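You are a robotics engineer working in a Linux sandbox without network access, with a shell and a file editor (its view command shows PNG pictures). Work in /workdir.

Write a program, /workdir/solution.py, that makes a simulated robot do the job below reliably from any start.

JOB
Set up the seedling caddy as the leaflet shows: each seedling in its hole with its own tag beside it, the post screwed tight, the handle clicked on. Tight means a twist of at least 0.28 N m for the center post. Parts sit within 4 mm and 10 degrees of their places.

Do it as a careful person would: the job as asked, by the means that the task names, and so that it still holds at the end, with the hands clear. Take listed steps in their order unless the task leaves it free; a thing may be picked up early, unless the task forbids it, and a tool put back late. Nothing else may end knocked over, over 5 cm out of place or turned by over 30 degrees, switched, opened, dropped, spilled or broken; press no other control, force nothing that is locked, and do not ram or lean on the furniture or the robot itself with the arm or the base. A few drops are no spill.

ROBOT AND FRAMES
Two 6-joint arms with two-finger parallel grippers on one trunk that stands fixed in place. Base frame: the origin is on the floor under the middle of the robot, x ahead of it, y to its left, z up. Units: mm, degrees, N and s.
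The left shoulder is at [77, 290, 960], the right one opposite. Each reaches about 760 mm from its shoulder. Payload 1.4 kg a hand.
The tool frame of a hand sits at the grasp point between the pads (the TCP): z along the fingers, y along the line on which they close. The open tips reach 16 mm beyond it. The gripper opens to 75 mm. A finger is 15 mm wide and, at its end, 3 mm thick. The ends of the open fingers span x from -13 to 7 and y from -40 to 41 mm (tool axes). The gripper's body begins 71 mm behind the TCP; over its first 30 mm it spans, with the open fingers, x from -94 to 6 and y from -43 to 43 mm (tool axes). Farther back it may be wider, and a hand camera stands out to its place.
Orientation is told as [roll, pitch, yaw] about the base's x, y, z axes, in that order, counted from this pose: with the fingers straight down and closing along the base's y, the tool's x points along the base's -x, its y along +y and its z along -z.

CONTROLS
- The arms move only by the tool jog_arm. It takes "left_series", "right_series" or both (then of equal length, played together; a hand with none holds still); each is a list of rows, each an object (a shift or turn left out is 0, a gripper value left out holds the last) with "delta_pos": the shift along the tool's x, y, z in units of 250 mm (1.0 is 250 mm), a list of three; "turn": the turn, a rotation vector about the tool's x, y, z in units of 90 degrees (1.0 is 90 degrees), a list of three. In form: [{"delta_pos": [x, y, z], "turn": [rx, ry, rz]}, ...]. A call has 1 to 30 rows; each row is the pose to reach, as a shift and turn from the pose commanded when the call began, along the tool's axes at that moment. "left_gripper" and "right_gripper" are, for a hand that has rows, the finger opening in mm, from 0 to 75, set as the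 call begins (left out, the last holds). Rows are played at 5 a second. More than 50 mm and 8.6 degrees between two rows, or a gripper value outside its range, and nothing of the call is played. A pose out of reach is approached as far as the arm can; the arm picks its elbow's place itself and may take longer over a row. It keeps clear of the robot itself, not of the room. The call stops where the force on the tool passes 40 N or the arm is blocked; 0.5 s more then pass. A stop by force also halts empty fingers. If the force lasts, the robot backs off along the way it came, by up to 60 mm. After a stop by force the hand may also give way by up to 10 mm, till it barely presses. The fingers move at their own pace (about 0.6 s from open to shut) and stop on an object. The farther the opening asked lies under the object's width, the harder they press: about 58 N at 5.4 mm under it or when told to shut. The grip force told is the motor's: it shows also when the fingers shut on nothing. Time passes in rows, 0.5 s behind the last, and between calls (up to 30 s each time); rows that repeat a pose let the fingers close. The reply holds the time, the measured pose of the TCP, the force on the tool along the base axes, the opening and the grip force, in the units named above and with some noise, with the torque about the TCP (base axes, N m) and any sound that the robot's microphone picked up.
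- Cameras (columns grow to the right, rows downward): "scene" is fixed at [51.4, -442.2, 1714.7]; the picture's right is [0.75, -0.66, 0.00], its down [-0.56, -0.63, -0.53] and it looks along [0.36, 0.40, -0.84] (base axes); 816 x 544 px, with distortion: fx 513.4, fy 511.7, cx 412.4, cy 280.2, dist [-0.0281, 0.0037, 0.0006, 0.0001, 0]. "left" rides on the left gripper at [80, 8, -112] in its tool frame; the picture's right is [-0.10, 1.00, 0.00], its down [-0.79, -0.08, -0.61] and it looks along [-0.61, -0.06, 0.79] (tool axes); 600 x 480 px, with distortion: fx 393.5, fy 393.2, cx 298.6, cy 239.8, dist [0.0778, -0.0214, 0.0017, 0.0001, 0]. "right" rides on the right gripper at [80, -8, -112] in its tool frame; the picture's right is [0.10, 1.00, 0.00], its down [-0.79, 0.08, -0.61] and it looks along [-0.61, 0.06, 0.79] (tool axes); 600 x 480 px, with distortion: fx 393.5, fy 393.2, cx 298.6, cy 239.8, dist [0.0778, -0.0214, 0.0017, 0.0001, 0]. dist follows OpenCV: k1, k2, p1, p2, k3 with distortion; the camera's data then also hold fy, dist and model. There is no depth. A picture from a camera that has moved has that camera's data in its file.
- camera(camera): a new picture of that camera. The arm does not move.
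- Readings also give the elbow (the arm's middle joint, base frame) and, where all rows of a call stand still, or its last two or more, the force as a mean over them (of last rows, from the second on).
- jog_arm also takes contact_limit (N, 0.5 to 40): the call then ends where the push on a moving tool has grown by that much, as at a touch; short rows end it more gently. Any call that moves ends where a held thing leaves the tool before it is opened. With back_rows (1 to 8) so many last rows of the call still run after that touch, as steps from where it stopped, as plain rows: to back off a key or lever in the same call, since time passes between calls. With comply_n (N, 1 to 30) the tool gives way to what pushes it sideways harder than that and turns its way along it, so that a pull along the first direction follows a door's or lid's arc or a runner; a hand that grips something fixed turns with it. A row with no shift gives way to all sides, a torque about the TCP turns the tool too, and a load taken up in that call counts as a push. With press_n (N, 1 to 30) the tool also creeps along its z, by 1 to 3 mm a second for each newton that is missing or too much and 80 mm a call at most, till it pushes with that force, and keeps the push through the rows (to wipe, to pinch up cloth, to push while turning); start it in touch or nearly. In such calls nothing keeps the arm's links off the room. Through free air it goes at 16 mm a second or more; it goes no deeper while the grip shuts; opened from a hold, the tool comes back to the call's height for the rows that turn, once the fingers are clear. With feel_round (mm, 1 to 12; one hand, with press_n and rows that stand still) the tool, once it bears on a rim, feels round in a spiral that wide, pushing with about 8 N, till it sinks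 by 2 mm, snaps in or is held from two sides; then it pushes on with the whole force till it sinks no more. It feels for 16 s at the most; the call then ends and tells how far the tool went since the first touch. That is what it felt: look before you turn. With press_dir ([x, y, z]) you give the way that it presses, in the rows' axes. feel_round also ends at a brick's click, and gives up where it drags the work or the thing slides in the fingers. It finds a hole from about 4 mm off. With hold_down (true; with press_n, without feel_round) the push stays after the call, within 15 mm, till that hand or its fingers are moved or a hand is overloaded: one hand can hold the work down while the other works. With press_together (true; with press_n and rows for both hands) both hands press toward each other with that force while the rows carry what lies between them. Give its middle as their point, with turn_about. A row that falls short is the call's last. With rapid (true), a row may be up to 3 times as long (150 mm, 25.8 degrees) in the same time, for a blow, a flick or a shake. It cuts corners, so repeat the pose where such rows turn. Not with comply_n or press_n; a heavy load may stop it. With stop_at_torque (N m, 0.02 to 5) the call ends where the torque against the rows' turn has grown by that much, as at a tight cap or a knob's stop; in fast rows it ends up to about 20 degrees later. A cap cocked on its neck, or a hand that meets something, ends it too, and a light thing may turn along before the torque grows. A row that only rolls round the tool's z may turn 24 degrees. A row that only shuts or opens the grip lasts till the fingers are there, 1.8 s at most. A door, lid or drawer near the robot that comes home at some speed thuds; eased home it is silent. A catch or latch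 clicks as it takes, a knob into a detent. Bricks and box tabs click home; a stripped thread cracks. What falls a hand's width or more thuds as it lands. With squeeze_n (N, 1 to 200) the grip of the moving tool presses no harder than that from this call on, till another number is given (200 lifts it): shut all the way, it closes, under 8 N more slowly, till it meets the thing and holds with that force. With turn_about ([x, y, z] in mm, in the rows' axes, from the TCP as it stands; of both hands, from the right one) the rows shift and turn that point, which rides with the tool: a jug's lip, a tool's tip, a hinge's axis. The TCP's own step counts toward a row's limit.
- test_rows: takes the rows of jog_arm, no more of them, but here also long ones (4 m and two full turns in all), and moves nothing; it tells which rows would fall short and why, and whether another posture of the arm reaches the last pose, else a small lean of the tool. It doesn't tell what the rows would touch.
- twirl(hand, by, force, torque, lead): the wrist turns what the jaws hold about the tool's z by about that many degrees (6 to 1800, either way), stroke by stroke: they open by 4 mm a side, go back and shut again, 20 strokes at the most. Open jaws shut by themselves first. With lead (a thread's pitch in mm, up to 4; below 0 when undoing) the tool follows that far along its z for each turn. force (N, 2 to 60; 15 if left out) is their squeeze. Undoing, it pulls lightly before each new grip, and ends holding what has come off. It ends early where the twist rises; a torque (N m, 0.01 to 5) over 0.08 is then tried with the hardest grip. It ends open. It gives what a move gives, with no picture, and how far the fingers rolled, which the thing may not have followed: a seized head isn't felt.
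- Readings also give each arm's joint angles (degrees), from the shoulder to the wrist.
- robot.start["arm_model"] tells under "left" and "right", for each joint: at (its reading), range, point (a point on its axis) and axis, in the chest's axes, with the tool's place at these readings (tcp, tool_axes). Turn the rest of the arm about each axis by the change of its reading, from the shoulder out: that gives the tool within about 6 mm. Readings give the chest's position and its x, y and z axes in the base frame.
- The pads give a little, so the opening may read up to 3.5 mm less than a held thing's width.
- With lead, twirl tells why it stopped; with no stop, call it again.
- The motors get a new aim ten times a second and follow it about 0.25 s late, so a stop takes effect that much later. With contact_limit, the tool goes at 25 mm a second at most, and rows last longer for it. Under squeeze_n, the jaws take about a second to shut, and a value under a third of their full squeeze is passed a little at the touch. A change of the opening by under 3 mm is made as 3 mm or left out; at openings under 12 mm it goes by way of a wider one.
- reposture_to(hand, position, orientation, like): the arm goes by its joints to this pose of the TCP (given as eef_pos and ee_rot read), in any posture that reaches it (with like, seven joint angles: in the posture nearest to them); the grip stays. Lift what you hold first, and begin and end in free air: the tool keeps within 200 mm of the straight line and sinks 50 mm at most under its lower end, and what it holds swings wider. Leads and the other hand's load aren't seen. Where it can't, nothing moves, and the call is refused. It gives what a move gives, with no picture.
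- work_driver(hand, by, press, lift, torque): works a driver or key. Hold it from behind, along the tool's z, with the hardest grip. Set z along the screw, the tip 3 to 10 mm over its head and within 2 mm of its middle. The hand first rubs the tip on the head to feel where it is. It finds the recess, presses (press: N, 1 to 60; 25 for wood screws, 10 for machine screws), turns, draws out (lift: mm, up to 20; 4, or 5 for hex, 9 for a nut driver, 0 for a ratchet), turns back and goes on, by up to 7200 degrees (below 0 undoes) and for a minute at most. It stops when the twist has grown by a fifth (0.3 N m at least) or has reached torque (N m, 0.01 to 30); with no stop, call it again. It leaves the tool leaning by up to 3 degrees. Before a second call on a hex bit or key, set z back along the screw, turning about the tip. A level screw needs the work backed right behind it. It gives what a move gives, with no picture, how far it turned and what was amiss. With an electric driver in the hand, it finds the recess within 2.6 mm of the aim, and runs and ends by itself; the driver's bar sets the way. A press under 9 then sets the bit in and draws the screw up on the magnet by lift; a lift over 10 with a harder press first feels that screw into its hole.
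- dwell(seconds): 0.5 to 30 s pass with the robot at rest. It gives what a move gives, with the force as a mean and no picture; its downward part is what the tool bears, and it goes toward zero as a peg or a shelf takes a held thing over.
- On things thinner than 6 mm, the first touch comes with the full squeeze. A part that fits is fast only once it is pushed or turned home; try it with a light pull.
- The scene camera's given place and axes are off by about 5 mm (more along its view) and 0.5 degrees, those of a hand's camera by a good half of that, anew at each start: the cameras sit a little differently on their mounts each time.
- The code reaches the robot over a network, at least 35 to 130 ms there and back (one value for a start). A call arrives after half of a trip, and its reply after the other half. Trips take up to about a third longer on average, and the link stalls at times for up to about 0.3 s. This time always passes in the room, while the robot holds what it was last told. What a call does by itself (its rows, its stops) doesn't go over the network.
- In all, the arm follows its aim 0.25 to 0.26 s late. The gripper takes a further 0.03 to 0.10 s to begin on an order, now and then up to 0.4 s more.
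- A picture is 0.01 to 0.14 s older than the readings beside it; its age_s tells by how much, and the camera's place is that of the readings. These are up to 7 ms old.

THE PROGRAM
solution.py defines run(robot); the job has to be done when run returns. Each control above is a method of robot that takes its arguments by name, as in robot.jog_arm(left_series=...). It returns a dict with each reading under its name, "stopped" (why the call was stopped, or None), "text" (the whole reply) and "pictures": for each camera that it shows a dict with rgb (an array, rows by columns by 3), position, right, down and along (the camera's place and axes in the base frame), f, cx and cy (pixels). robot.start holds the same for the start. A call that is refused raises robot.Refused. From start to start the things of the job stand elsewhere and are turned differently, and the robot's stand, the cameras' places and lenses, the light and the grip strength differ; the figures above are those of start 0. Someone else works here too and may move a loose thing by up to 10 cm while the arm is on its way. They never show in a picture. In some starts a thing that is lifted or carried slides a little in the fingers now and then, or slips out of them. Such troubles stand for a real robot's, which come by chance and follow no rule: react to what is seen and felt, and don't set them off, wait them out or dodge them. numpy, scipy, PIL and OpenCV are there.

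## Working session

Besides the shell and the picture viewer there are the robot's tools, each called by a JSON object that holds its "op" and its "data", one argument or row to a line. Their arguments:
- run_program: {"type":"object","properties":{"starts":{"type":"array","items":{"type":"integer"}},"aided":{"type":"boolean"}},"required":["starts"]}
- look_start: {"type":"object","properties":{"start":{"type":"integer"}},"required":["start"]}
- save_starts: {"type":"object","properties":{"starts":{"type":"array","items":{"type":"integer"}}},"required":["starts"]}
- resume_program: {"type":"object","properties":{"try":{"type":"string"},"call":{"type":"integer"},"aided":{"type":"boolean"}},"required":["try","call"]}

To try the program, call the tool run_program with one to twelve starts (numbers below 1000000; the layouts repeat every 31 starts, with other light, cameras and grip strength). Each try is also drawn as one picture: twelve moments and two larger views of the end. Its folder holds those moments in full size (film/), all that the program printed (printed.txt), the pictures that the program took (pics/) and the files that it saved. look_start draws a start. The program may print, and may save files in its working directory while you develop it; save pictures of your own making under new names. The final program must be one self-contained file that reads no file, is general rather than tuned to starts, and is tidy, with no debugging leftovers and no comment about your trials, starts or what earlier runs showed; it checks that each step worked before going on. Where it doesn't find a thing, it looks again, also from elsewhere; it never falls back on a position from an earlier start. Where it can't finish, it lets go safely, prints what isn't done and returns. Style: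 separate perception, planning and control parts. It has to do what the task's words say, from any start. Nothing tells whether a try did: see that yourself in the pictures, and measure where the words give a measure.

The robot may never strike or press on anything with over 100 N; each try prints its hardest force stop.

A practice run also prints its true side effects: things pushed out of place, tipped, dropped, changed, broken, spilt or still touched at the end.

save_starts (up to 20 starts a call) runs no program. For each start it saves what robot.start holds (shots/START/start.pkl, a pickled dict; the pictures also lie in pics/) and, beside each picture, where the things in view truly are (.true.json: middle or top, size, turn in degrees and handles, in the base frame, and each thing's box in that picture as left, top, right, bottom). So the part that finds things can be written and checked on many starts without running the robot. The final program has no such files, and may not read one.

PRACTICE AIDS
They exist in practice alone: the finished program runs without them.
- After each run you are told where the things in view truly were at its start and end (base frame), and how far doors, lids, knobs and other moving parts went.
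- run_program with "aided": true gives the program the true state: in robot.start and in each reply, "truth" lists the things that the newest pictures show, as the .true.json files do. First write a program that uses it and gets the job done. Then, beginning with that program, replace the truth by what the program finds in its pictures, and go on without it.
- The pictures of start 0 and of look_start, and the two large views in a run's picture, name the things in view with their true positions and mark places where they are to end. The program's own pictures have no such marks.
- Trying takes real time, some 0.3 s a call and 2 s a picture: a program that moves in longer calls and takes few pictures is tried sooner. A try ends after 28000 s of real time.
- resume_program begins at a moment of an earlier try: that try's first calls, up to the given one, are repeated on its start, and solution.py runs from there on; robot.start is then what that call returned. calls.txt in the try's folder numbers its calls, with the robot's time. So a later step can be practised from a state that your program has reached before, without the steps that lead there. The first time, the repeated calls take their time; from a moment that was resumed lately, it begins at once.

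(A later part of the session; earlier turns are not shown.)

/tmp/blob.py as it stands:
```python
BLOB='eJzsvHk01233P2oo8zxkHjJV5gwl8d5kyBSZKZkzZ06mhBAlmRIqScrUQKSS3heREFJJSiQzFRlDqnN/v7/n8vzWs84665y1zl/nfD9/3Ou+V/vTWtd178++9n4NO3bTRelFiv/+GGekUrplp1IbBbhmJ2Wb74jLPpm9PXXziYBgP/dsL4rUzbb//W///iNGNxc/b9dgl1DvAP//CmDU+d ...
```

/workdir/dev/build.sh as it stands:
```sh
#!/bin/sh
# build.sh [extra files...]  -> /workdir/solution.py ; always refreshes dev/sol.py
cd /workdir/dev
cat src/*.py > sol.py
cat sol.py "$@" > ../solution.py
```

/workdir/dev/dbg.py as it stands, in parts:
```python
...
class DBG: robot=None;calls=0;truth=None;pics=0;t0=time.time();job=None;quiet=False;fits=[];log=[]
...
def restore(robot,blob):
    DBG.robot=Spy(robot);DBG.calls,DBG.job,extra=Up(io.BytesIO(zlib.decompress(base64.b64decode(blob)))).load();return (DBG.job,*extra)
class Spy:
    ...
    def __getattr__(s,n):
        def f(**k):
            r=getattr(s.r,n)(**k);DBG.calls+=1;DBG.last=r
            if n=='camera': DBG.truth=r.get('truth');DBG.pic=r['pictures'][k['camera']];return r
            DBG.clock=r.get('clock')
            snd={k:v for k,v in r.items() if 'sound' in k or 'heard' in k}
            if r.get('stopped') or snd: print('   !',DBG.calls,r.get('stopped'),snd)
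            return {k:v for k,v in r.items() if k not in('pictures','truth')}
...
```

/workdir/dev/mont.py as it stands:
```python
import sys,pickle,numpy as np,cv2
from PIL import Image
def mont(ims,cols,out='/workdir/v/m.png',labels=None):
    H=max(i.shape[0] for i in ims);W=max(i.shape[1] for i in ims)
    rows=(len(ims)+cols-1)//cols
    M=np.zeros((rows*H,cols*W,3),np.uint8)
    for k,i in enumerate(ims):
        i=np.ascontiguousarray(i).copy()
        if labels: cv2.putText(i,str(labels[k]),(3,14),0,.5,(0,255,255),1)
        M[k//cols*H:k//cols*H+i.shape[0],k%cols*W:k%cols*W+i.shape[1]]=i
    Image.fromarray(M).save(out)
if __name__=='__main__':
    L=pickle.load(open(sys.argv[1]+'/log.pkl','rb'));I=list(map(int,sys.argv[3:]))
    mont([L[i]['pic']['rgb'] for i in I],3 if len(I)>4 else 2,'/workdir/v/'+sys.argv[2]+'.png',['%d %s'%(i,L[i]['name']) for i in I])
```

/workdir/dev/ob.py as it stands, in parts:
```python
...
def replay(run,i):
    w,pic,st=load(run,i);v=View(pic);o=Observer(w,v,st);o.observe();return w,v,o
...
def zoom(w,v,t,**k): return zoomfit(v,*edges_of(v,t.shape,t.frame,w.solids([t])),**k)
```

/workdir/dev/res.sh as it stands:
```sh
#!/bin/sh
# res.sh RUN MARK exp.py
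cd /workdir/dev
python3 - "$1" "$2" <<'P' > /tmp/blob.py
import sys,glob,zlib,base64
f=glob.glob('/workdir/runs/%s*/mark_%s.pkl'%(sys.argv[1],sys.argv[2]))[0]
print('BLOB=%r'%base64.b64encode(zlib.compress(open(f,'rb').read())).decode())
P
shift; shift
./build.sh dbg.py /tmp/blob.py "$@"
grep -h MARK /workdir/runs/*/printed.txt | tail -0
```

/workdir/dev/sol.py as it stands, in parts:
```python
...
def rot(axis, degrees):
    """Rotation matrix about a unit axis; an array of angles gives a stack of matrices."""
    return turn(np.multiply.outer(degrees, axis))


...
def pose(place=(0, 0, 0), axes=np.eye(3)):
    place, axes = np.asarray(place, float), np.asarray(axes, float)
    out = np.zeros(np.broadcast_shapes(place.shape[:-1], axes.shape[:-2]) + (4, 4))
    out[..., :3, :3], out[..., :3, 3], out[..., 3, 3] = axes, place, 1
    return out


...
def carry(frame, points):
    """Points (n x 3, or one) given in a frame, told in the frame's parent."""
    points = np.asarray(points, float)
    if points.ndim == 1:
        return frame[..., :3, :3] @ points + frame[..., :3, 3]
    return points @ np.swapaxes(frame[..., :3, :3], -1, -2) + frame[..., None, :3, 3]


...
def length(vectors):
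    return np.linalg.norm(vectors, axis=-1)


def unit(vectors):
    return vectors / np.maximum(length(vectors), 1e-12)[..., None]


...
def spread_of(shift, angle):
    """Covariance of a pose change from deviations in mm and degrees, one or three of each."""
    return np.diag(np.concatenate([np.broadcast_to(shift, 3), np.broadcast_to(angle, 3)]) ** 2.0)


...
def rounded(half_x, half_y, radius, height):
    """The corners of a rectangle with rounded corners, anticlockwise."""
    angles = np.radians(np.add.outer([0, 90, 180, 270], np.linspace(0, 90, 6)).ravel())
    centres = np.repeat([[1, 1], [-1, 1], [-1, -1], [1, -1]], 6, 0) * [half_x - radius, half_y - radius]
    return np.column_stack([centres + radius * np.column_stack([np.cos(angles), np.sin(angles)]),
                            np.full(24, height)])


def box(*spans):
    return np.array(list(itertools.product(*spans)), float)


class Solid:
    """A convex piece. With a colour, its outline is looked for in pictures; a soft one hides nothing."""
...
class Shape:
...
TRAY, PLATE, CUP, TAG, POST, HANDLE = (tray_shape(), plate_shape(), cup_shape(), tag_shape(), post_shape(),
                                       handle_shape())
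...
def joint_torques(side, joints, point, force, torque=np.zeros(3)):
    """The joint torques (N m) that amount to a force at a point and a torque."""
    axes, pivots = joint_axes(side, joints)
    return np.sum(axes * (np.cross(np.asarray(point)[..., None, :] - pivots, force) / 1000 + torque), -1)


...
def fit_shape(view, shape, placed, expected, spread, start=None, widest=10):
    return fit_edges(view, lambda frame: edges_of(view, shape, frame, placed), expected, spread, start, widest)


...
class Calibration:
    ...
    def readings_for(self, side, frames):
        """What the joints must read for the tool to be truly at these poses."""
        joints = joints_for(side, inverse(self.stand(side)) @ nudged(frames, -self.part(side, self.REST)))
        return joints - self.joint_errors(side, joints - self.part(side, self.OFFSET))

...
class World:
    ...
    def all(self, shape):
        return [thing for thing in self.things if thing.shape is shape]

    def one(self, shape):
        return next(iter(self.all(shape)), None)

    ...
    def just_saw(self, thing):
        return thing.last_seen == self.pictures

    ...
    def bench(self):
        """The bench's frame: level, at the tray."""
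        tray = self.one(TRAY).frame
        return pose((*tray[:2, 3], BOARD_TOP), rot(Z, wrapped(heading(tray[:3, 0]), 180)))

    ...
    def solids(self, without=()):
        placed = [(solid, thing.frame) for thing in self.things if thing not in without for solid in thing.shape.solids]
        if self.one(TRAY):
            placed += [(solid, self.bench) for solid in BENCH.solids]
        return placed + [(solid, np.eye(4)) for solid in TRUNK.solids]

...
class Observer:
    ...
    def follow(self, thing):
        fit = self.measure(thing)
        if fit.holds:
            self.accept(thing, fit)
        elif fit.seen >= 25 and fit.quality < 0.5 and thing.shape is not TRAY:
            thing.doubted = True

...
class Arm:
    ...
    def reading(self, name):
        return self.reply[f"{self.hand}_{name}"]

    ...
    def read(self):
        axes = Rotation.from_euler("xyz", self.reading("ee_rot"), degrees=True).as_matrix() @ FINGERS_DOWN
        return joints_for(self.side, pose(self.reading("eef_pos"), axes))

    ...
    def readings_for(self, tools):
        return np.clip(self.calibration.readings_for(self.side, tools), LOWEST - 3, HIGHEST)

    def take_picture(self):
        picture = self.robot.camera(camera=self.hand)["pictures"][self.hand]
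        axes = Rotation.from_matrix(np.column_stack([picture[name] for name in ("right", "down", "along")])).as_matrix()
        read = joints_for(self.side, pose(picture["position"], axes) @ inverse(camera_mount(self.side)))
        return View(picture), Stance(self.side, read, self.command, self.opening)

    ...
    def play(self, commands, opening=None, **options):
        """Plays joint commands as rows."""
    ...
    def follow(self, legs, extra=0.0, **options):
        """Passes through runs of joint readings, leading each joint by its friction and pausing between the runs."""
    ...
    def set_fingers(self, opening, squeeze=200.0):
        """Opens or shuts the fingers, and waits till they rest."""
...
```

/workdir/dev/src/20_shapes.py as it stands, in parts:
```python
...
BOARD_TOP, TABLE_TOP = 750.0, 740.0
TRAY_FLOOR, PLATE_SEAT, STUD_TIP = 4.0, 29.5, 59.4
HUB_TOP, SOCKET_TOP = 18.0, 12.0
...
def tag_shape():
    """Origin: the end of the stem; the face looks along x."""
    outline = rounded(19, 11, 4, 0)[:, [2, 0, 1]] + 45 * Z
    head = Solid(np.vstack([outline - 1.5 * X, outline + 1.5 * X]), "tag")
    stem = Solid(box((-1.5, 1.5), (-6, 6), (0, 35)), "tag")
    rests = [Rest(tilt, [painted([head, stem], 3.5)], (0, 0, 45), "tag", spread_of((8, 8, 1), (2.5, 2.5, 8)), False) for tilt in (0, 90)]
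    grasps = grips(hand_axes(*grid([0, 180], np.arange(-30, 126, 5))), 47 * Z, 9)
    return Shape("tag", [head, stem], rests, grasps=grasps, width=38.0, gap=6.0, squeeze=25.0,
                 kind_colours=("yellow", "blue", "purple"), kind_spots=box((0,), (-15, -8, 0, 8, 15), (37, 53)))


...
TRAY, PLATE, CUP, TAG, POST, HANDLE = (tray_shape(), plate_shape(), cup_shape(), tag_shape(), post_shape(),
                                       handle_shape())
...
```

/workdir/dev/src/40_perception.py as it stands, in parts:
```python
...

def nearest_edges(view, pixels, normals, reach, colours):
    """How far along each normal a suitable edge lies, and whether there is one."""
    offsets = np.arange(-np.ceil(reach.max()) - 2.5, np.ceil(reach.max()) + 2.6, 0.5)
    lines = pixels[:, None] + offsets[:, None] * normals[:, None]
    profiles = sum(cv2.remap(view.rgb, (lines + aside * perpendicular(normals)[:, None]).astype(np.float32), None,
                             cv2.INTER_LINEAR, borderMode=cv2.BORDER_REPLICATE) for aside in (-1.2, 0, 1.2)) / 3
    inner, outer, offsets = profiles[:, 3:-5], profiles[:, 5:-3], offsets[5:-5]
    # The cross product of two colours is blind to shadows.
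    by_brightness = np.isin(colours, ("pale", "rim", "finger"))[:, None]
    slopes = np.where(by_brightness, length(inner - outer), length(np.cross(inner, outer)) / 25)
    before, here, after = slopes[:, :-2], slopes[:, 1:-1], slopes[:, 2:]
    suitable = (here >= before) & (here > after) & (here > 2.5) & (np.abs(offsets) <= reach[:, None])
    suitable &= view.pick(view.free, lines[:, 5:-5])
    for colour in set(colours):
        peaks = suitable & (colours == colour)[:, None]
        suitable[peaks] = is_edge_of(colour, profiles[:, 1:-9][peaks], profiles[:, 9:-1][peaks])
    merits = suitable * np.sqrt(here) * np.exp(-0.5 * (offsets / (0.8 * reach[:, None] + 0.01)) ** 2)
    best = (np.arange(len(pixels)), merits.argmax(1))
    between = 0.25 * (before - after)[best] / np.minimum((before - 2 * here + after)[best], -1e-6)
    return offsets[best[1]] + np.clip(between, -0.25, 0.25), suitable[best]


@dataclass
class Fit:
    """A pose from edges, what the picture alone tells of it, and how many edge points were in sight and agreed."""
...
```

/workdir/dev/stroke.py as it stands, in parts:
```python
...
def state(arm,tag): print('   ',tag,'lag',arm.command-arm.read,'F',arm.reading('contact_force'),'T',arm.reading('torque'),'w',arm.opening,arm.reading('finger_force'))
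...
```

```bash
cd /workdir; cat runs/023*/printed.txt | cut -c1-170 | sed 's/; the commanded.*//' | head -22; sed -n '145,160p' runs/023*/calls.txt
```

```text
MARK s0 call 148
    shut lag [-0.27 -0.49 -0.27 -0.12 -0.23 -1.3 ] F [2.0, -0.1, -0.2] T [0.02, 0.03, 0.04] w 25.9 26.1
    to 41 lag [ 0.26 -1.06  0.4  -0.37 -0.34 -2.3 ] F [1.1, -0.8, -0.7] T [-0.24, -0.25, 0.05] w 25.7 25.7
 pic 35 c157 L 0.4s 16 Po | pl:87/226 DOUBT plate
    post seen [ 1.37  6.92 49.53] yaw 72.9 tilt 0.4 true [  2.   8. 102.] yaw 55.0 tilt 0 err [-0.83 -1.36  0.53]
    plate UNSEEN [ 1.79  4.49 30.05] yaw -1.5 tilt 0.1 true [ 2.  8. 33.] yaw -95.0 tilt 0 err [-0.22 -3.52  0.55]
MARK s1 call 160
    shut lag [-0.14 -0.47 -0.61  0.1  -0.22 -1.11] F [2.7, -1.6, 0.2] T [0.05, 0.02, 0.01] w 25.9 25.7
    to 41 lag [ 0.29 -1.34  0.45 -0.04 -0.58 -1.84] F [3.0, -1.2, 0.2] T [-0.27, -0.25, 0.07] w 25.9 25.9
 pic 36 c169 L 0.4s 16 Po | pl:58/216 DOUBT plate
    post seen [ 3.4   5.38 48.93] yaw 72.4 tilt 0.4 true [  4.   6. 101.] yaw -148.0 tilt 0 err [-0.8  -0.96  0.92]
    plate UNSEEN [ 1.79  4.49 30.05] yaw -1.5 tilt 0.1 true [ 4.  6. 33.] yaw -95.0 tilt 0 err [-2.22 -1.52  0.55]
MARK s2 call 172
    shut lag [-0.21 -0.29 -0.7   0.27 -0.35 -1.11] F [-0.1, 1.0, 0.4] T [-0.08, -0.14, 0.03] w 25.7 31.5
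    to 41 lag [ 0.2  -1.35  0.61 -0.06 -0.15 -2.63] F [3.5, -0.9, -0.4] T [-0.09, -0.02, 0.21] w 25.7 31.0
 pic 37 c181 L 0.4s 16 Po | pl:6/183 DOUBT plate
    post seen [ 3.53  4.6  48.56] yaw 72.6 tilt 0.4 true [  4.   5. 101.] yaw 8.0 tilt 0 err [-0.61 -0.71  0.56]
    plate UNSEEN [ 1.79  4.49 30.05] yaw -1.5 tilt 0.1 true [ 5.  5. 33.] yaw -153.0 tilt 0 err [-3.22 -0.52  0.55]
MARK s3 call 183
    shut lag [-0.19 -0.34 -0.26 -0.05 -0.23 -1.14] F [2.0, -1.6, 0.3] T [0.08, 0.04, 0.05] w 25.7 31.4
    to 40 lag [ 0.43 -0.87  0.34 -0.46 -0.04 -3.25] F [3.3, -1.2, 0.4] T [0.0, -0.06, 0.32] w 25.7 31.1
 pic 38 c192 L 0.4s 16 PoPl | pl:11/212 
145 361.0 s camera
146 364.0 s jog_arm
147 367.0 s jog_arm
148 369.9 s jog_arm
149 372.1 s jog_arm
150 373.3 s jog_arm
151 384.3 s jog_arm
152 387.5 s jog_arm
153 388.5 s jog_arm
154 390.2 s jog_arm
155 396.8 s jog_arm
156 400.0 s jog_arm
157 400.1 s camera
158 403.5 s jog_arm
159 406.5 s jog_arm
160 409.5 s jog_arm
```

```bash
cd /workdir/dev; cat > e3.py <<'E'
def run(robot):
    j,side,g=restore(robot,BLOB);w=j.world;t=w.one(POST);arm=j.arm
    at=pose(np.array([3.4,5.3,48])+w.bench[:3,3])
    tool=lambda a:at@pose(axes=rot(Z,-np.asarray(a,float)))@g[0]
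    def cmd(a,press):
        q=arm.readings_for(tool(a));return q,joint_torques(side,q,at[:3,3]+82*Z,-press*Z)/arm.STIFFNESS
    arm.set_fingers(0,200.);state(arm,'shut')
    q,e=cmd(np.arange(0,101,5),15);arm.play(np.tile(q[0]+e[0],(3,1)));state(arm,'pressed');arm.follow([q],e);state(arm,'100')
    for a in range(100,215,5):
        q,e=cmd(np.linspace(a,a+5,3),15);arm.follow([q],e)
        arm.take_picture();T={x['name'].split()[-1]:x for x in DBG.truth}
        print(a+5,'lag6 %.2f'%(arm.command-arm.read)[5],arm.reading('torque'),arm.reading('contact_force'),arm.opening,'post',T['post']['yaw'],T['post']['centre'],'plate',T['plate']['yaw'],[l for l in DBG.last.get('text','').split('\n') if 0])
E
python3 - <<'P'
s=open('dbg.py').read()
s=s.replace("if 'sound' in k or 'heard' in k}","if not k.startswith(('left','right','chest','clock','text','stopped','pictures','truth'))}")
open('dbg.py','w').write(s)
P
./res.sh 023 s2 stroke.py e3.py
```

```text
(no output)
```

{"op": "resume_program", "data": {
  "try": "023_start4",
  "call": 172,
  "aided": true
}}

```text
start 4: the program crashed; ended at 452 s after 3 calls; force stops 0; side effects: caddy post is still touched; picture: runs/024_start4/film.png
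truly, at the start (base frame, mm): cup plate middle [488.0, 419.0, 764.0], turned 6.0 degrees; collard seedling middle [499.0, -111.0, 794.0], turned -100.0 degrees; collard tag middle [309.0, -280.0, 778.0], turned -90.0 degrees; kohlrabi seedling middle [382.0, -105.0, 794.0], turned -21.0 degrees; kohlrabi tag middle [259.0, -280.0, 778.0], turned -90.0 degrees; mustard seedling middle [499.0, -195.0, 795.0], turned -88.0 degrees; mustard tag middle [259.0, -110.0, 778.0], turned -90.0 degrees; mustard seedling middle [419.0, -290.0, 795.0], turned 4.0 degrees; mustard tag middle [309.0, -195.0, 778.0], turned -90.0 degrees; collard seedling middle [368.0, -200.0, 794.0], turned 48.0 degrees; collard tag middle [309.0, -110.0, 778.0], turned -90.0 degrees; kohlrabi seedling middle [532.0, -335.0, 794.0], turned -149.0 degrees; kohlrabi tag middle [259.0, -195.0, 778.0], turned -90.0 degrees; center post middle [277.0, 354.0, 762.0], turned 149.0 degrees; carry handle middle [255.0, 457.0, 761.0], turned 141.0 degrees; caddy board middle [394.0, 80.0, 754.0], turned -90.0 degrees
truly, at the end (base frame, mm): cup plate middle [416.0, 86.0, 783.0], turned -95.0 degrees; collard seedling middle [499.0, -111.0, 794.0], turned -100.0 degrees; kohlrabi seedling middle [382.0, -105.0, 794.0], turned -21.0 degrees; mustard seedling middle [499.0, -195.0, 795.0], turned -88.0 degrees; mustard tag middle [259.0, -110.0, 778.0], turned -90.0 degrees; mustard seedling middle [419.0, -290.0, 795.0], turned 4.0 degrees; mustard tag middle [309.0, -195.0, 778.0], turned -90.0 degrees; collard seedling middle [368.0, -200.0, 794.0], turned 48.0 degrees; collard tag middle [309.0, -110.0, 778.0], turned -90.0 degrees; kohlrabi seedling middle [532.0, -335.0, 794.0], turned -149.0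 degrees; center post middle [416.0, 86.0, 851.0], turned -149.0 degrees; carry handle middle [255.0, 457.0, 761.0], turned 141.0 degrees; green drip tray middle [416.0, 86.0, 780.0], turned -95.0 degrees; caddy board middle [394.0, 80.0, 754.0], turned -90.0 degrees; leaflet middle [703.0, 0.0, 873.0], turned -88.0 degrees; dosing cup middle [604.0, -680.0, 925.0], turned -90.0 degrees
    shut lag [-0.1  -0.31 -0.72  0.25 -0.22 -1.2 ] F [-0.1, -1.2, 0.2] T [0.01, -0.04, 0.02] w 25.7 53.4
Traceback (most recent call last):
  File "solution.py", line 1788, in run
    q,e=cmd(np.arange(0,101,5),15);arm.play(np.tile(q[0]+e[0],(3,1)));state(arm,'pressed');arm.follow([q],e);state(arm,'100')
                                   ~~~~~~~~^^^^^^^^^^^^^^^^^^^^^^^^^^
  File "solution.py", line 1458, in play
    self.reply, self.command = self.robot.jog_arm(**options), chunk[-1]
                               ~~~~~~~~~~~~~~~~~~^^^^^^^^^^^
  File "solution.py", line 1715, in f
    r=getattr(s.r,n)(**k);DBG.calls+=1;DBG.last=r
Refused: row 1 steps farther than a row can; nothing moved
```

```bash
cd /workdir/dev; sed -i "s/arm.play(np.tile(q\[0\]+e\[0\],(3,1)))/arm.play(np.linspace(arm.command,q[0]+e[0],6)[1:])/" e3.py; ./res.sh 023 s2 stroke.py e3.py
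```

```text
(no output)
```

{"op": "resume_program", "data": {
  "try": "023_start4",
  "call": 172,
  "aided": true
}}

```text
start 4: the program ran to its end; ended at 493 s after 50 calls; force stops 0; side effects: caddy post is still touched; picture: runs/025_start4/film.png
truly, at the start (base frame, mm): cup plate middle [488.0, 419.0, 764.0], turned 6.0 degrees; collard seedling middle [499.0, -111.0, 794.0], turned -100.0 degrees; collard tag middle [309.0, -280.0, 778.0], turned -90.0 degrees; kohlrabi seedling middle [382.0, -105.0, 794.0], turned -21.0 degrees; kohlrabi tag middle [259.0, -280.0, 778.0], turned -90.0 degrees; mustard seedling middle [499.0, -195.0, 795.0], turned -88.0 degrees; mustard tag middle [259.0, -110.0, 778.0], turned -90.0 degrees; mustard seedling middle [419.0, -290.0, 795.0], turned 4.0 degrees; mustard tag middle [309.0, -195.0, 778.0], turned -90.0 degrees; collard seedling middle [368.0, -200.0, 794.0], turned 48.0 degrees; collard tag middle [309.0, -110.0, 778.0], turned -90.0 degrees; kohlrabi seedling middle [532.0, -335.0, 794.0], turned -149.0 degrees; kohlrabi tag middle [259.0, -195.0, 778.0], turned -90.0 degrees; center post middle [277.0, 354.0, 762.0], turned 149.0 degrees; carry handle middle [255.0, 457.0, 761.0], turned 141.0 degrees; caddy board middle [394.0, 80.0, 754.0], turned -90.0 degrees
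truly, at the end (base frame, mm): cup plate middle [417.0, 87.0, 783.0], turned -96.0 degrees; collard seedling middle [499.0, -111.0, 794.0], turned -100.0 degrees; collard tag middle [309.0, -280.0, 778.0], turned -90.0 degrees; kohlrabi seedling middle [382.0, -105.0, 794.0], turned -21.0 degrees; mustard seedling middle [499.0, -195.0, 795.0], turned -88.0 degrees; mustard tag middle [259.0, -110.0, 778.0], turned -90.0 degrees; mustard seedling middle [419.0, -290.0, 795.0], turned 4.0 degrees; mustard tag middle [309.0, -195.0, 778.0], turned -90.0 degrees; collard seedling middle [368.0, -200.0, 794.0], turned 48.0 degrees; collard tag middle [309.0, -110.0, 778.0], turned -90.0 degrees; kohlrabi seedling middle [532.0, -335.0, 794.0], turned -149.0 degrees; kohlrabi tag middle [259.0, -195.0, 778.0], turned -90.0 degrees; center post middle [416.0, 86.0, 851.0], turned 25.0 degrees; carry handle middle [255.0, 457.0, 761.0], turned 141.0 degrees; green drip tray middle [416.0, 86.0, 780.0], turned -96.0 degrees; caddy board middle [394.0, 80.0, 754.0], turned -90.0 degrees
7 53.2
    100 lag [ 0.08  4.73  1.72 -2.32  0.79 -1.72] F [-3.7, 1.7, 12.9] T [0.07, -0.35, 0.1] w 25.7 53.1
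105 lag6 -2.04 [0.37, 0.07, 0.04] [-0.1, -1.6, 14.3] 25.7 post 107.0 [416.0, 86.0, 851.0] plate -95.0 []
110 lag6 -1.97 [0.28, 0.09, 0.04] [-1.8, -0.1, 12.5] 25.7 post 102.0 [416.0, 86.0, 851.0] plate -95.0 []
115 lag6 -1.86 [0.27, 0.11, 0.04] [-0.6, -1.1, 12.4] 25.7 post 96.0 [416.0, 86.0, 851.0] plate -95.0 []
120 lag6 -1.83 [0.18, -0.15, 0.06] [-1.6, -0.1, 12.7] 25.6 post 91.0 [416.0, 86.0, 851.0] plate -95.0 []
125 lag6 -1.77 [0.08, -0.42, 0.05] [-1.0, -0.2, 13.9] 25.6 post 86.0 [416.0, 86.0, 851.0] plate -95.0 []
130 lag6 -2.09 [0.22, 0.01, 0.07] [2.9, -2.7, 14.2] 25.6 post 82.0 [416.0, 86.0, 851.0] plate -95.0 []
135 lag6 -2.74 [-0.01, -0.16, 0.1] [-3.0, 0.2, 13.0] 25.6 post 77.0 [416.0, 86.0, 851.0] plate -95.0 []
140 lag6 -2.96 [0.09, -0.41, 0.19] [0.1, -1.2, 13.0] 25.6 post 73.0 [416.0, 86.0, 851.0] plate -95.0 []
145 lag6 -3.32 [0.21, -0.12, 0.27] [3.1, -3.1, 13.8] 25.6 post 68.0 [416.0, 86.0, 851.0] plate -95.0 []
150 lag6 -3.79 [0.2, 0.18, 0.33] [2.5, -3.2, 14.2] 25.6 post 64.0 [416.0, 86.0, 851.0] plate -95.0 []
155 lag6 -4.72 [-0.02, -0.72, 0.43] [0.8, -2.0, 13.5] 25.6 post 60.0 [416.0, 86.0, 851.0] plate -96.0 []
160 lag6 -5.22 [0.01, -0.28, 0.58] [-4.4, 1.4, 11.2] 25.6 post 55.0 [416.0, 86.0, 851.0] plate -96.0 []
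165 lag6 -5.68 [0.23, 0.01, 0.59] [2.1, -4.5, 14.2] 25.7 post 51.0 [416.0, 86.0, 851.0] plate -96.0 []
170 lag6 -6.52 [-0.11, -0.55, 0.73] [1.7, -2.2, 13.6] 25.7 post 47.0 [416.0, 86.0, 851.0] plate -96.0 []
175 lag6 -6.81 [0.1, 0.01, 0.86] [2.5, -3.2, 13.9] 25.7 post 43.0 [416.0, 86.0, 851.0] plate -96.0 []
180 lag6 -7.15 [-0.05, 0.03, 0.93] [0.7, -2.4, 13.0] 25.7 post 39.0 [416.0, 86.0, 851.0] plate -96.0 []
185 lag6 -8.39 [-0.07, 0.04, 1.1] [1.9, -2.7, 14.7] 25.7 post 35.0 [416.0, 86.0, 851.0] plate -96.0 []
190 lag6 -8.69 [-0.01, 0.19, 1.17] [3.2, -2.3, 14.4] 25.7 post 31.0 [416.0, 86.0, 851.0] plate -96.0 []
195 lag6 -9.21 [-0.19, -0.14, 1.26] [0.6, -3.4, 13.8] 25.9 post 29.0 [416.0, 86.0, 851.0] plate -96.0 []
200 lag6 -8.47 [-0.26, -0.23, 1.16] [1.1, -2.3, 13.6] 25.9 post 27.0 [416.0, 86.0, 851.0] plate -96.0 []
205 lag6 -7.70 [-0.19, 0.02, 1.0] [2.3, -2.6, 14.2] 25.9 post 27.0 [416.0, 86.0, 851.0] plate -96.0 []
210 lag6 -6.96 [-0.18, 0.0, 0.83] [1.9, -2.0, 14.1] 25.7 post 26.0 [416.0, 86.0, 851.0] plate -96.0 []
215 lag6 -7.57 [0.28, 0.49, 1.21] [4.7, -5.3, 14.4] 25.6 post 25.0 [416.0, 86.0, 851.0] plate -96.0 []
```

View /workdir/runs/023_start4/film.png

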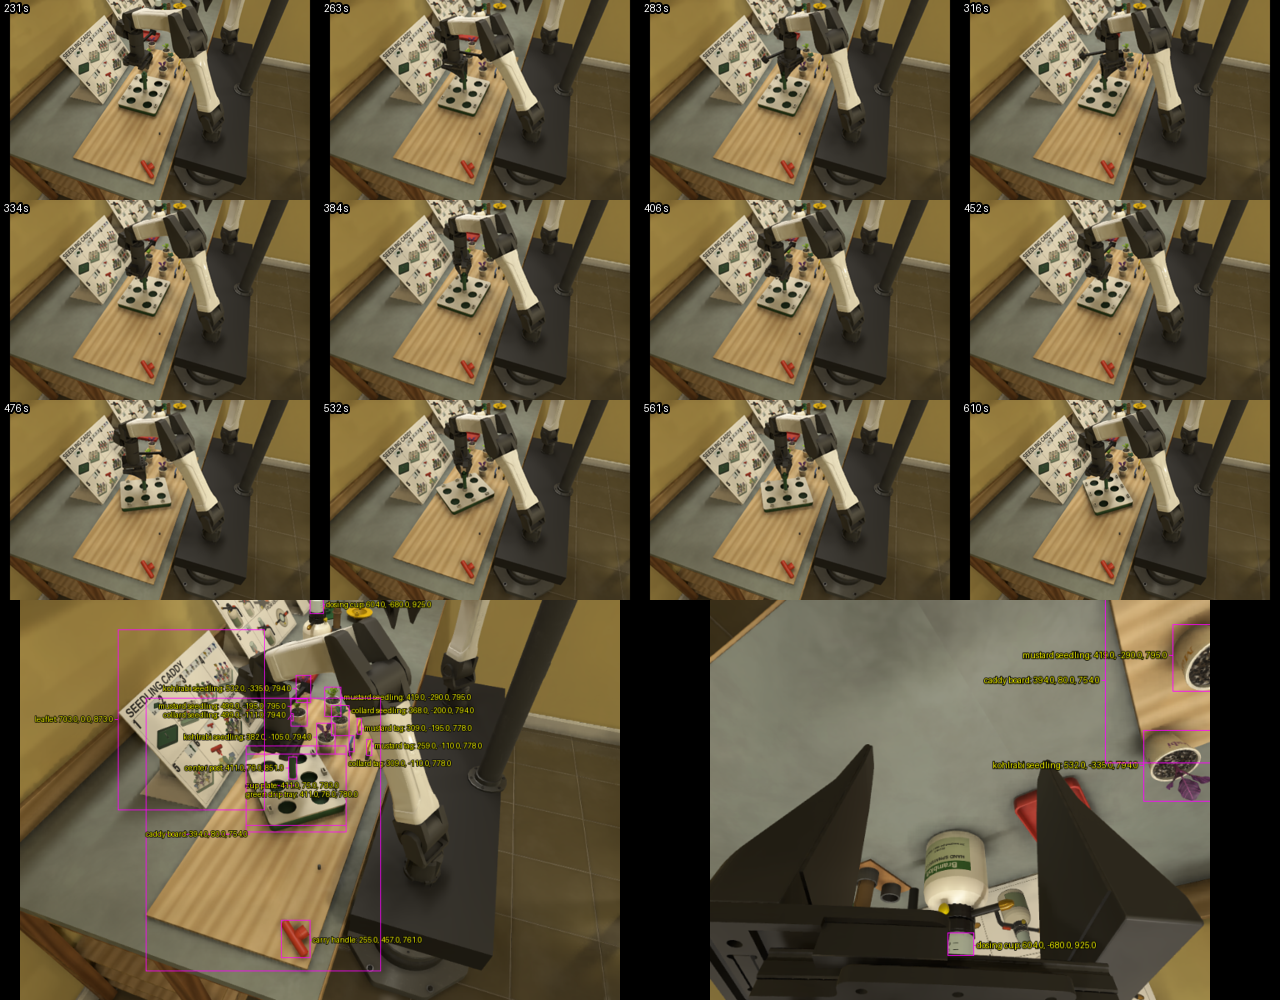

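```bash
cd /workdir/dev; python3 - <<'P'
p='src/20_shapes.py';s=open(p).read()
s=s.replace("4.0, 29.5, 59.4","4.0, 30.0, 59.5")
open(p,'w').write(s)
P
./build.sh; cat > t13.py <<'E'
from ob import *
ims=[]
for i in (53,54,57,60,61):
    w,v,o=replay('016',i)
    t=[t for t in w.all(TAG) if t.in_tool is not None]
    t=t[0] if t else min(w.all(TAG),key=lambda t:length(t.middle-v.eye))
    ims.append(zoom(w,v,t,size=620,gain=1.5))
mont(ims,3)
E
python3 t13.py
```

```text
(no output)
```

View /workdir/v/m.png

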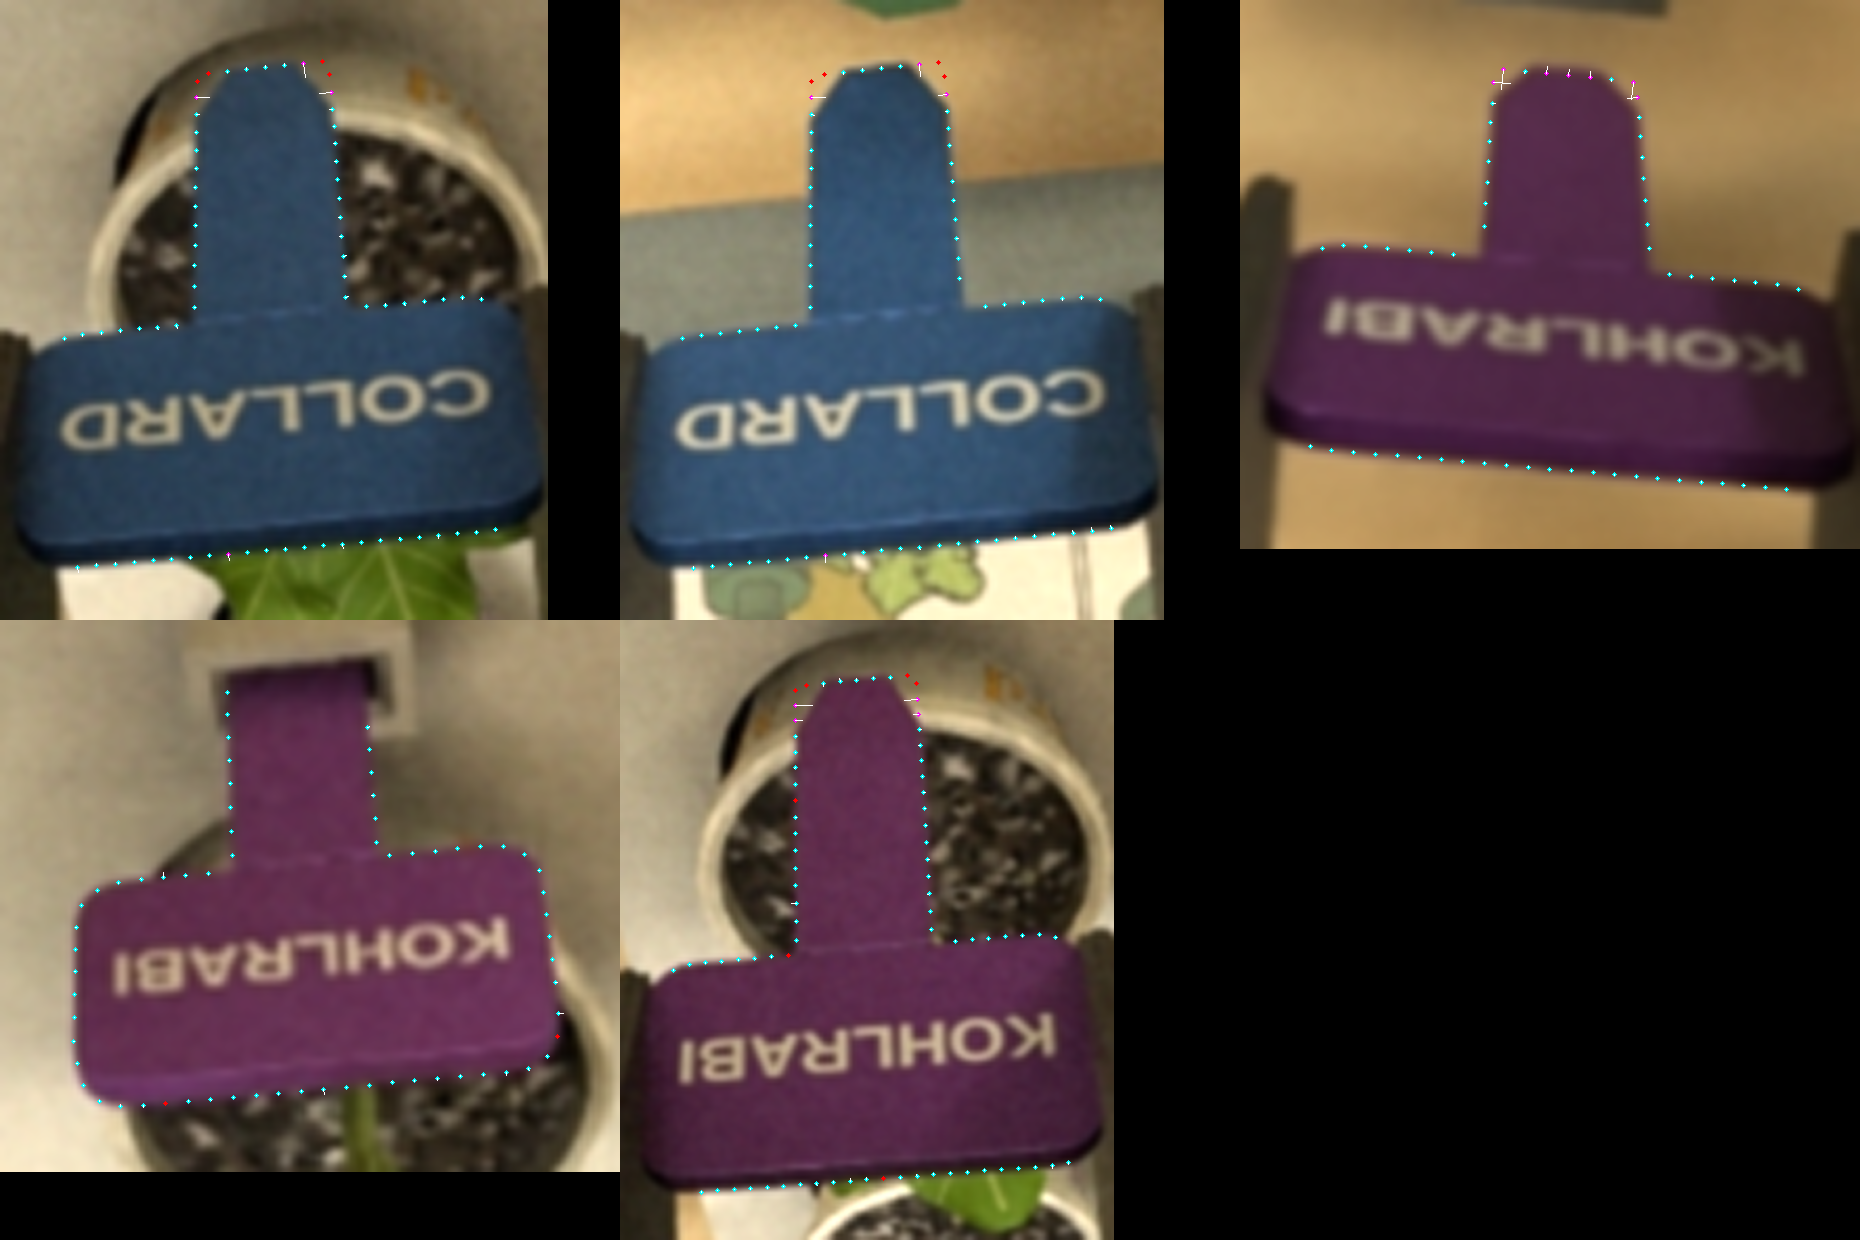

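```bash
cd /workdir/dev; cat > t13.py <<'E'
from ob import *
S=[]
for run,I in (('016',range(44,64)),('013',(14,15))):
  for i in I:
    w,v,o=replay(run,i)
    for t in w.all(TAG):
        if w.just_saw(t) and length(t.middle-v.eye)<330:
            T=[x for x in DBG.truth if 'tag' in x['name']]
            m=w.bench[:3,3]-(414,80,750);x=min(T,key=lambda x:length(x['centre']+m-t.middle))
            if length(x['centre']+m-t.middle)<8: S.append((w,v,t,np.array(x['centre'])+m))
def shape(hw=19,z0=34,z1=56,th=3,sw=6,ts=3,tz=6,tw=3):
    outline = rounded(hw,(z1-z0)/2, 4, 0)[:, [2, 0, 1]] + (z0+z1)/2 * Z
    head = Solid(np.vstack([outline - th/2 * X, outline + th/2 * X]), "tag")
    stem = Solid(np.vstack([box((-ts/2,ts/2), (-sw,sw), (tz, 35)),box((-ts/2,ts/2),(-tw,tw),(0,))]), "tag")
    return Shape('tag',[head,stem])
def ev(**k):
    sh=shape(**k);E={0:[],1:[],2:[]};Q=[]
    for w,v,t,c in S:
        f=fit_shape(v,sh,w.solids([t]),t.frame,spread_of((6,6,6),(3,6,3)),widest=4);e=carry(f.frame,28*Z)-c
        E[0 if t.in_tool is not None else 1 if length(t.middle-v.eye)<220 else 2].append(np.r_[e,e@unit(c-v.eye)]);Q.append(f.quality)
    print(k,'q %.3f'%np.mean(Q),*['n%d %s sd %.1f'%(len(e),np.mean(e,0),np.std(e,0)[3]) for e in E.values()])
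ev();ev(ts=2.4);ev(sw=5.8);ev(sw=5.8,hw=18.8);ev(sw=5.8,hw=18.8,z0=34.2,z1=55.8);ev(sw=5.8,hw=18.8,z0=34.2,z1=55.8,th=2.7,ts=2.4);ev(tz=8)
E
python3 t13.py
```

```text
{} q 0.963 n10 [ 3.68 -0.06 -3.25  4.8 ] sd 1.0 n22 [ 2.65  0.16 -1.57  2.58] sd 1.0 n26 [ 4.03 -1.17 -3.07  5.22] sd 1.4
{'ts': 2.4} q 0.965 n10 [ 3.79 -0.06 -3.52  5.08] sd 1.1 n22 [ 2.74  0.27 -1.68  2.74] sd 1.1 n26 [ 3.92 -1.05 -2.92  5.03] sd 1.5
{'sw': 5.8} q 0.964 n10 [ 2.57 -0.05 -1.77  2.93] sd 1.0 n22 [ 2.72  0.26 -1.63  2.68] sd 1.1 n26 [ 3.92 -1.07 -2.84  4.96] sd 1.4
{'sw': 5.8, 'hw': 18.8} q 0.961 n10 [ 2.49 -0.06 -1.67  2.8 ] sd 0.9 n22 [ 2.08  0.07 -0.45  1.26] sd 1.3 n26 [ 3.42 -0.96 -1.91  3.81] sd 1.1
{'sw': 5.8, 'hw': 18.8, 'z0': 34.2, 'z1': 55.8} q 0.963 n10 [ 1.18  0.01 -0.04  0.69] sd 1.3 n22 [ 1.76  0.01 -0.17  0.82] sd 1.3 n26 [ 3.02 -0.78 -1.46  3.11] sd 1.4
{'sw': 5.8, 'hw': 18.8, 'z0': 34.2, 'z1': 55.8, 'th': 2.7, 'ts': 2.4} q 0.958 n10 [ 0.22  0.    1.14 -0.84] sd 1.0 n22 [ 1.31 -0.2   0.3   0.12] sd 1.1 n26 [ 2.29 -0.5  -0.51  1.77] sd 1.4
{'tz': 8} q 0.966 n10 [ 3.56 -0.05 -3.17  4.66] sd 1.0 n22 [ 2.75  0.2  -1.68  2.71] sd 1.1 n26 [ 4.07 -1.14 -3.06  5.25] sd 1.4
```

```bash
cd /workdir/dev; cat > t14.py <<'E'
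src=open('t13.py').read().split('ev();')[0]
exec(src)
import inspect
code=open('src/40_perception.py').read();code=code[code.index('def nearest_edges'):code.index('@dataclass\nclass Fit')]
import ob
for g in (1,1.5,2.2):
    c=code.replace("inner, outer, offsets = profiles[:, 3:-5], profiles[:, 5:-3], offsets[5:-5]","lin=100*(np.maximum(profiles,0)/100)**%s;inner, outer, offsets = lin[:, 3:-5], lin[:, 5:-3], offsets[5:-5]"%g)
    exec(c,ob.__dict__);print(g,end=' ');ev()
for b in (.3,.45):
    c=code.replace("return offsets[best[1]]","return %s+offsets[best[1]]"%b)
    exec(c,ob.__dict__);print(b,end=' ');ev()
E
python3 t14.py
```

```text
1 {} q 0.963 n10 [ 3.69 -0.06 -3.25  4.8 ] sd 1.0 n22 [ 2.65  0.16 -1.57  2.58] sd 1.0 n26 [ 4.03 -1.17 -3.07  5.22] sd 1.4
1.5 {} q 0.891 n10 [ 1.76 -0.12 -0.59  1.49] sd 1.8 n22 [ 1.68 -0.08 -0.3   0.86] sd 1.0 n26 [ 2.1  -0.24 -0.31  1.41] sd 1.4
2.2 {} q 0.807 n10 [ 0.29 -0.16  1.34 -0.97] sd 3.1 n22 [ 1.04 -0.16  0.81 -0.46] sd 1.3 n26 [ 1.2  -0.26  0.92 -0.22] sd 1.4
0.3 {} q 0.965 n10 [ 2.1  -0.03 -1.24  2.21] sd 1.1 n22 [ 1.91  0.01 -0.57  1.29] sd 1.0 n26 [ 2.89 -0.8  -1.42  3.02] sd 1.2
0.45 {} q 0.960 n10 [ 1.24 -0.02 -0.13  0.79] sd 1.1 n22 [ 1.51 -0.11 -0.1   0.63] sd 1.0 n26 [ 2.33 -0.66 -0.74  2.03] sd 1.2
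```

```bash
cd /workdir/dev; python3 - <<'P'
p='src/20_shapes.py';s=open(p).read()
s=s.replace('''stem = Solid(box((-1.5, 1.5), (-6, 6), (0, 35)), "tag")''','''stem = Solid(np.vstack([box((-1.5, 1.5), (-3, 3), (0,)), box((-1.5, 1.5), (-6, 6), (7, 35))]), "tag")''')
open(p,'w').write(s)
P
./build.sh; cat > t14.py <<'E'
from ob import *
import ob
S=[]
for run,I in (('016',range(44,64)),('015',range(20,44)),('013',range(2,20)),('018',range(20,30))):
  for i in I:
    w,v,o=replay(run,i)
    for t in w.things:
        T=[x for x in DBG.truth if t.shape.name in x['name']]
        if w.just_saw(t) and length(t.middle-v.eye)<330 and T:
            m=w.bench[:3,3]-(414,80,750);x=min(T,key=lambda x:length(x['centre']+m-t.middle))
            if length(x['centre']+m-t.middle)<8: S.append((w,v,t,np.array(x['centre'])+m))
def ev():
    E={}
    for w,v,t,c in S:
        f=fit_shape(v,t.shape,w.solids([t]),t.frame,spread_of((6,6,6),(3,3,3)),widest=4);e=carry(f.frame,{CUP:44*Z,PLATE:3.5*Z}.get(t.shape,t.shape.centre))-c
        E.setdefault((t.shape.name,t.in_tool is not None),[]).append(np.r_[f.quality,e,e@unit(c-v.eye)])
    for k,e in sorted(E.items()): print('   ',k,len(e),np.mean(e,0),'sd %.1f'%np.std(e,0)[4])
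code=open('src/40_perception.py').read();code=code[code.index('def nearest_edges'):code.index('@dataclass\nclass Fit')]
ev()
for p in (.8,1.2):
    c=code.replace("    before, here, after = slopes[:, :-2], slopes[:, 1:-1], slopes[:, 2:]\n","    strong=slopes[:,1:-1];slopes=slopes*length(inner+outer)**(%s*(2-by_brightness))\n    before, here, after = slopes[:, :-2], slopes[:, 1:-1], slopes[:, 2:]\n"%p).replace("(here > 2.5)","(strong > 2.5)").replace("np.sqrt(here)","np.sqrt(strong)")
    exec(c,ob.__dict__);print(p);ev()
E
python3 t14.py
```

```text
    ('handle', False) 4 [ 1.   -0.73  1.39 -5.62  5.76] sd 0.7
    ('plate', False) 37 [ 0.92  0.26 -0.31  0.43 -0.19] sd 0.7
    ('plate', True) 2 [ 0.97 -1.16 -0.32  0.25 -0.58] sd 0.5
    ('post', False) 2 [ 0.96 -1.22 -2.21 -2.47  1.99] sd 0.3
    ('post', True) 8 [ 0.77 -0.01 -1.21 -0.05  0.91] sd 0.6
    ('tag', False) 59 [ 0.95  2.78 -0.41 -2.28  3.62] sd 2.0
    ('tag', True) 10 [ 0.98  3.65 -0.05 -3.26  4.79] sd 1.1
    ('tray', False) 4 [ 0.98 -0.03 -0.17 -0.34  0.35] sd 0.1
0.8
    ('handle', False) 4 [ 0.99 -0.5   1.26 -5.53  5.64] sd 0.4
    ('plate', False) 37 [ 0.92  0.23 -0.46  0.2   0.08] sd 1.0
    ('plate', True) 2 [ 0.97 -1.16 -0.3   0.17 -0.51] sd 0.5
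    ('post', False) 2 [ 0.88 -2.85 -1.86  3.33 -4.24] sd 1.8
    ('post', True) 8 [ 0.58  0.5   0.47  0.3  -1.04] sd 0.6
    ('tag', False) 59 [ 0.82  1.69 -0.19  0.04  0.33] sd 2.0
    ('tag', True) 10 [ 0.86  1.31 -0.2   0.09  0.66] sd 3.4
    ('tray', False) 4 [ 0.94 -0.16  0.14  1.   -1.09] sd 0.2
1.2
    ('handle', False) 4 [ 0.97 -0.85  1.06 -4.85  4.82] sd 1.2
    ('plate', False) 37 [ 0.91  0.25 -0.52  0.09  0.23] sd 1.1
    ('plate', True) 2 [ 0.97 -1.13 -0.27  0.13 -0.46] sd 0.5
    ('post', False) 2 [ 0.8  -3.29 -1.78  5.31 -6.32] sd 2.1
    ('post', True) 8 [ 0.46  0.66  1.02  0.38 -1.66] sd 0.6
    ('tag', False) 59 [ 0.75  1.45 -0.18  0.48 -0.24] sd 2.1
    ('tag', True) 10 [ 0.79  0.77 -0.21  0.77 -0.22] sd 4.1
    ('tray', False) 4 [ 0.91 -0.21  0.32  1.52 -1.67] sd 0.4
```

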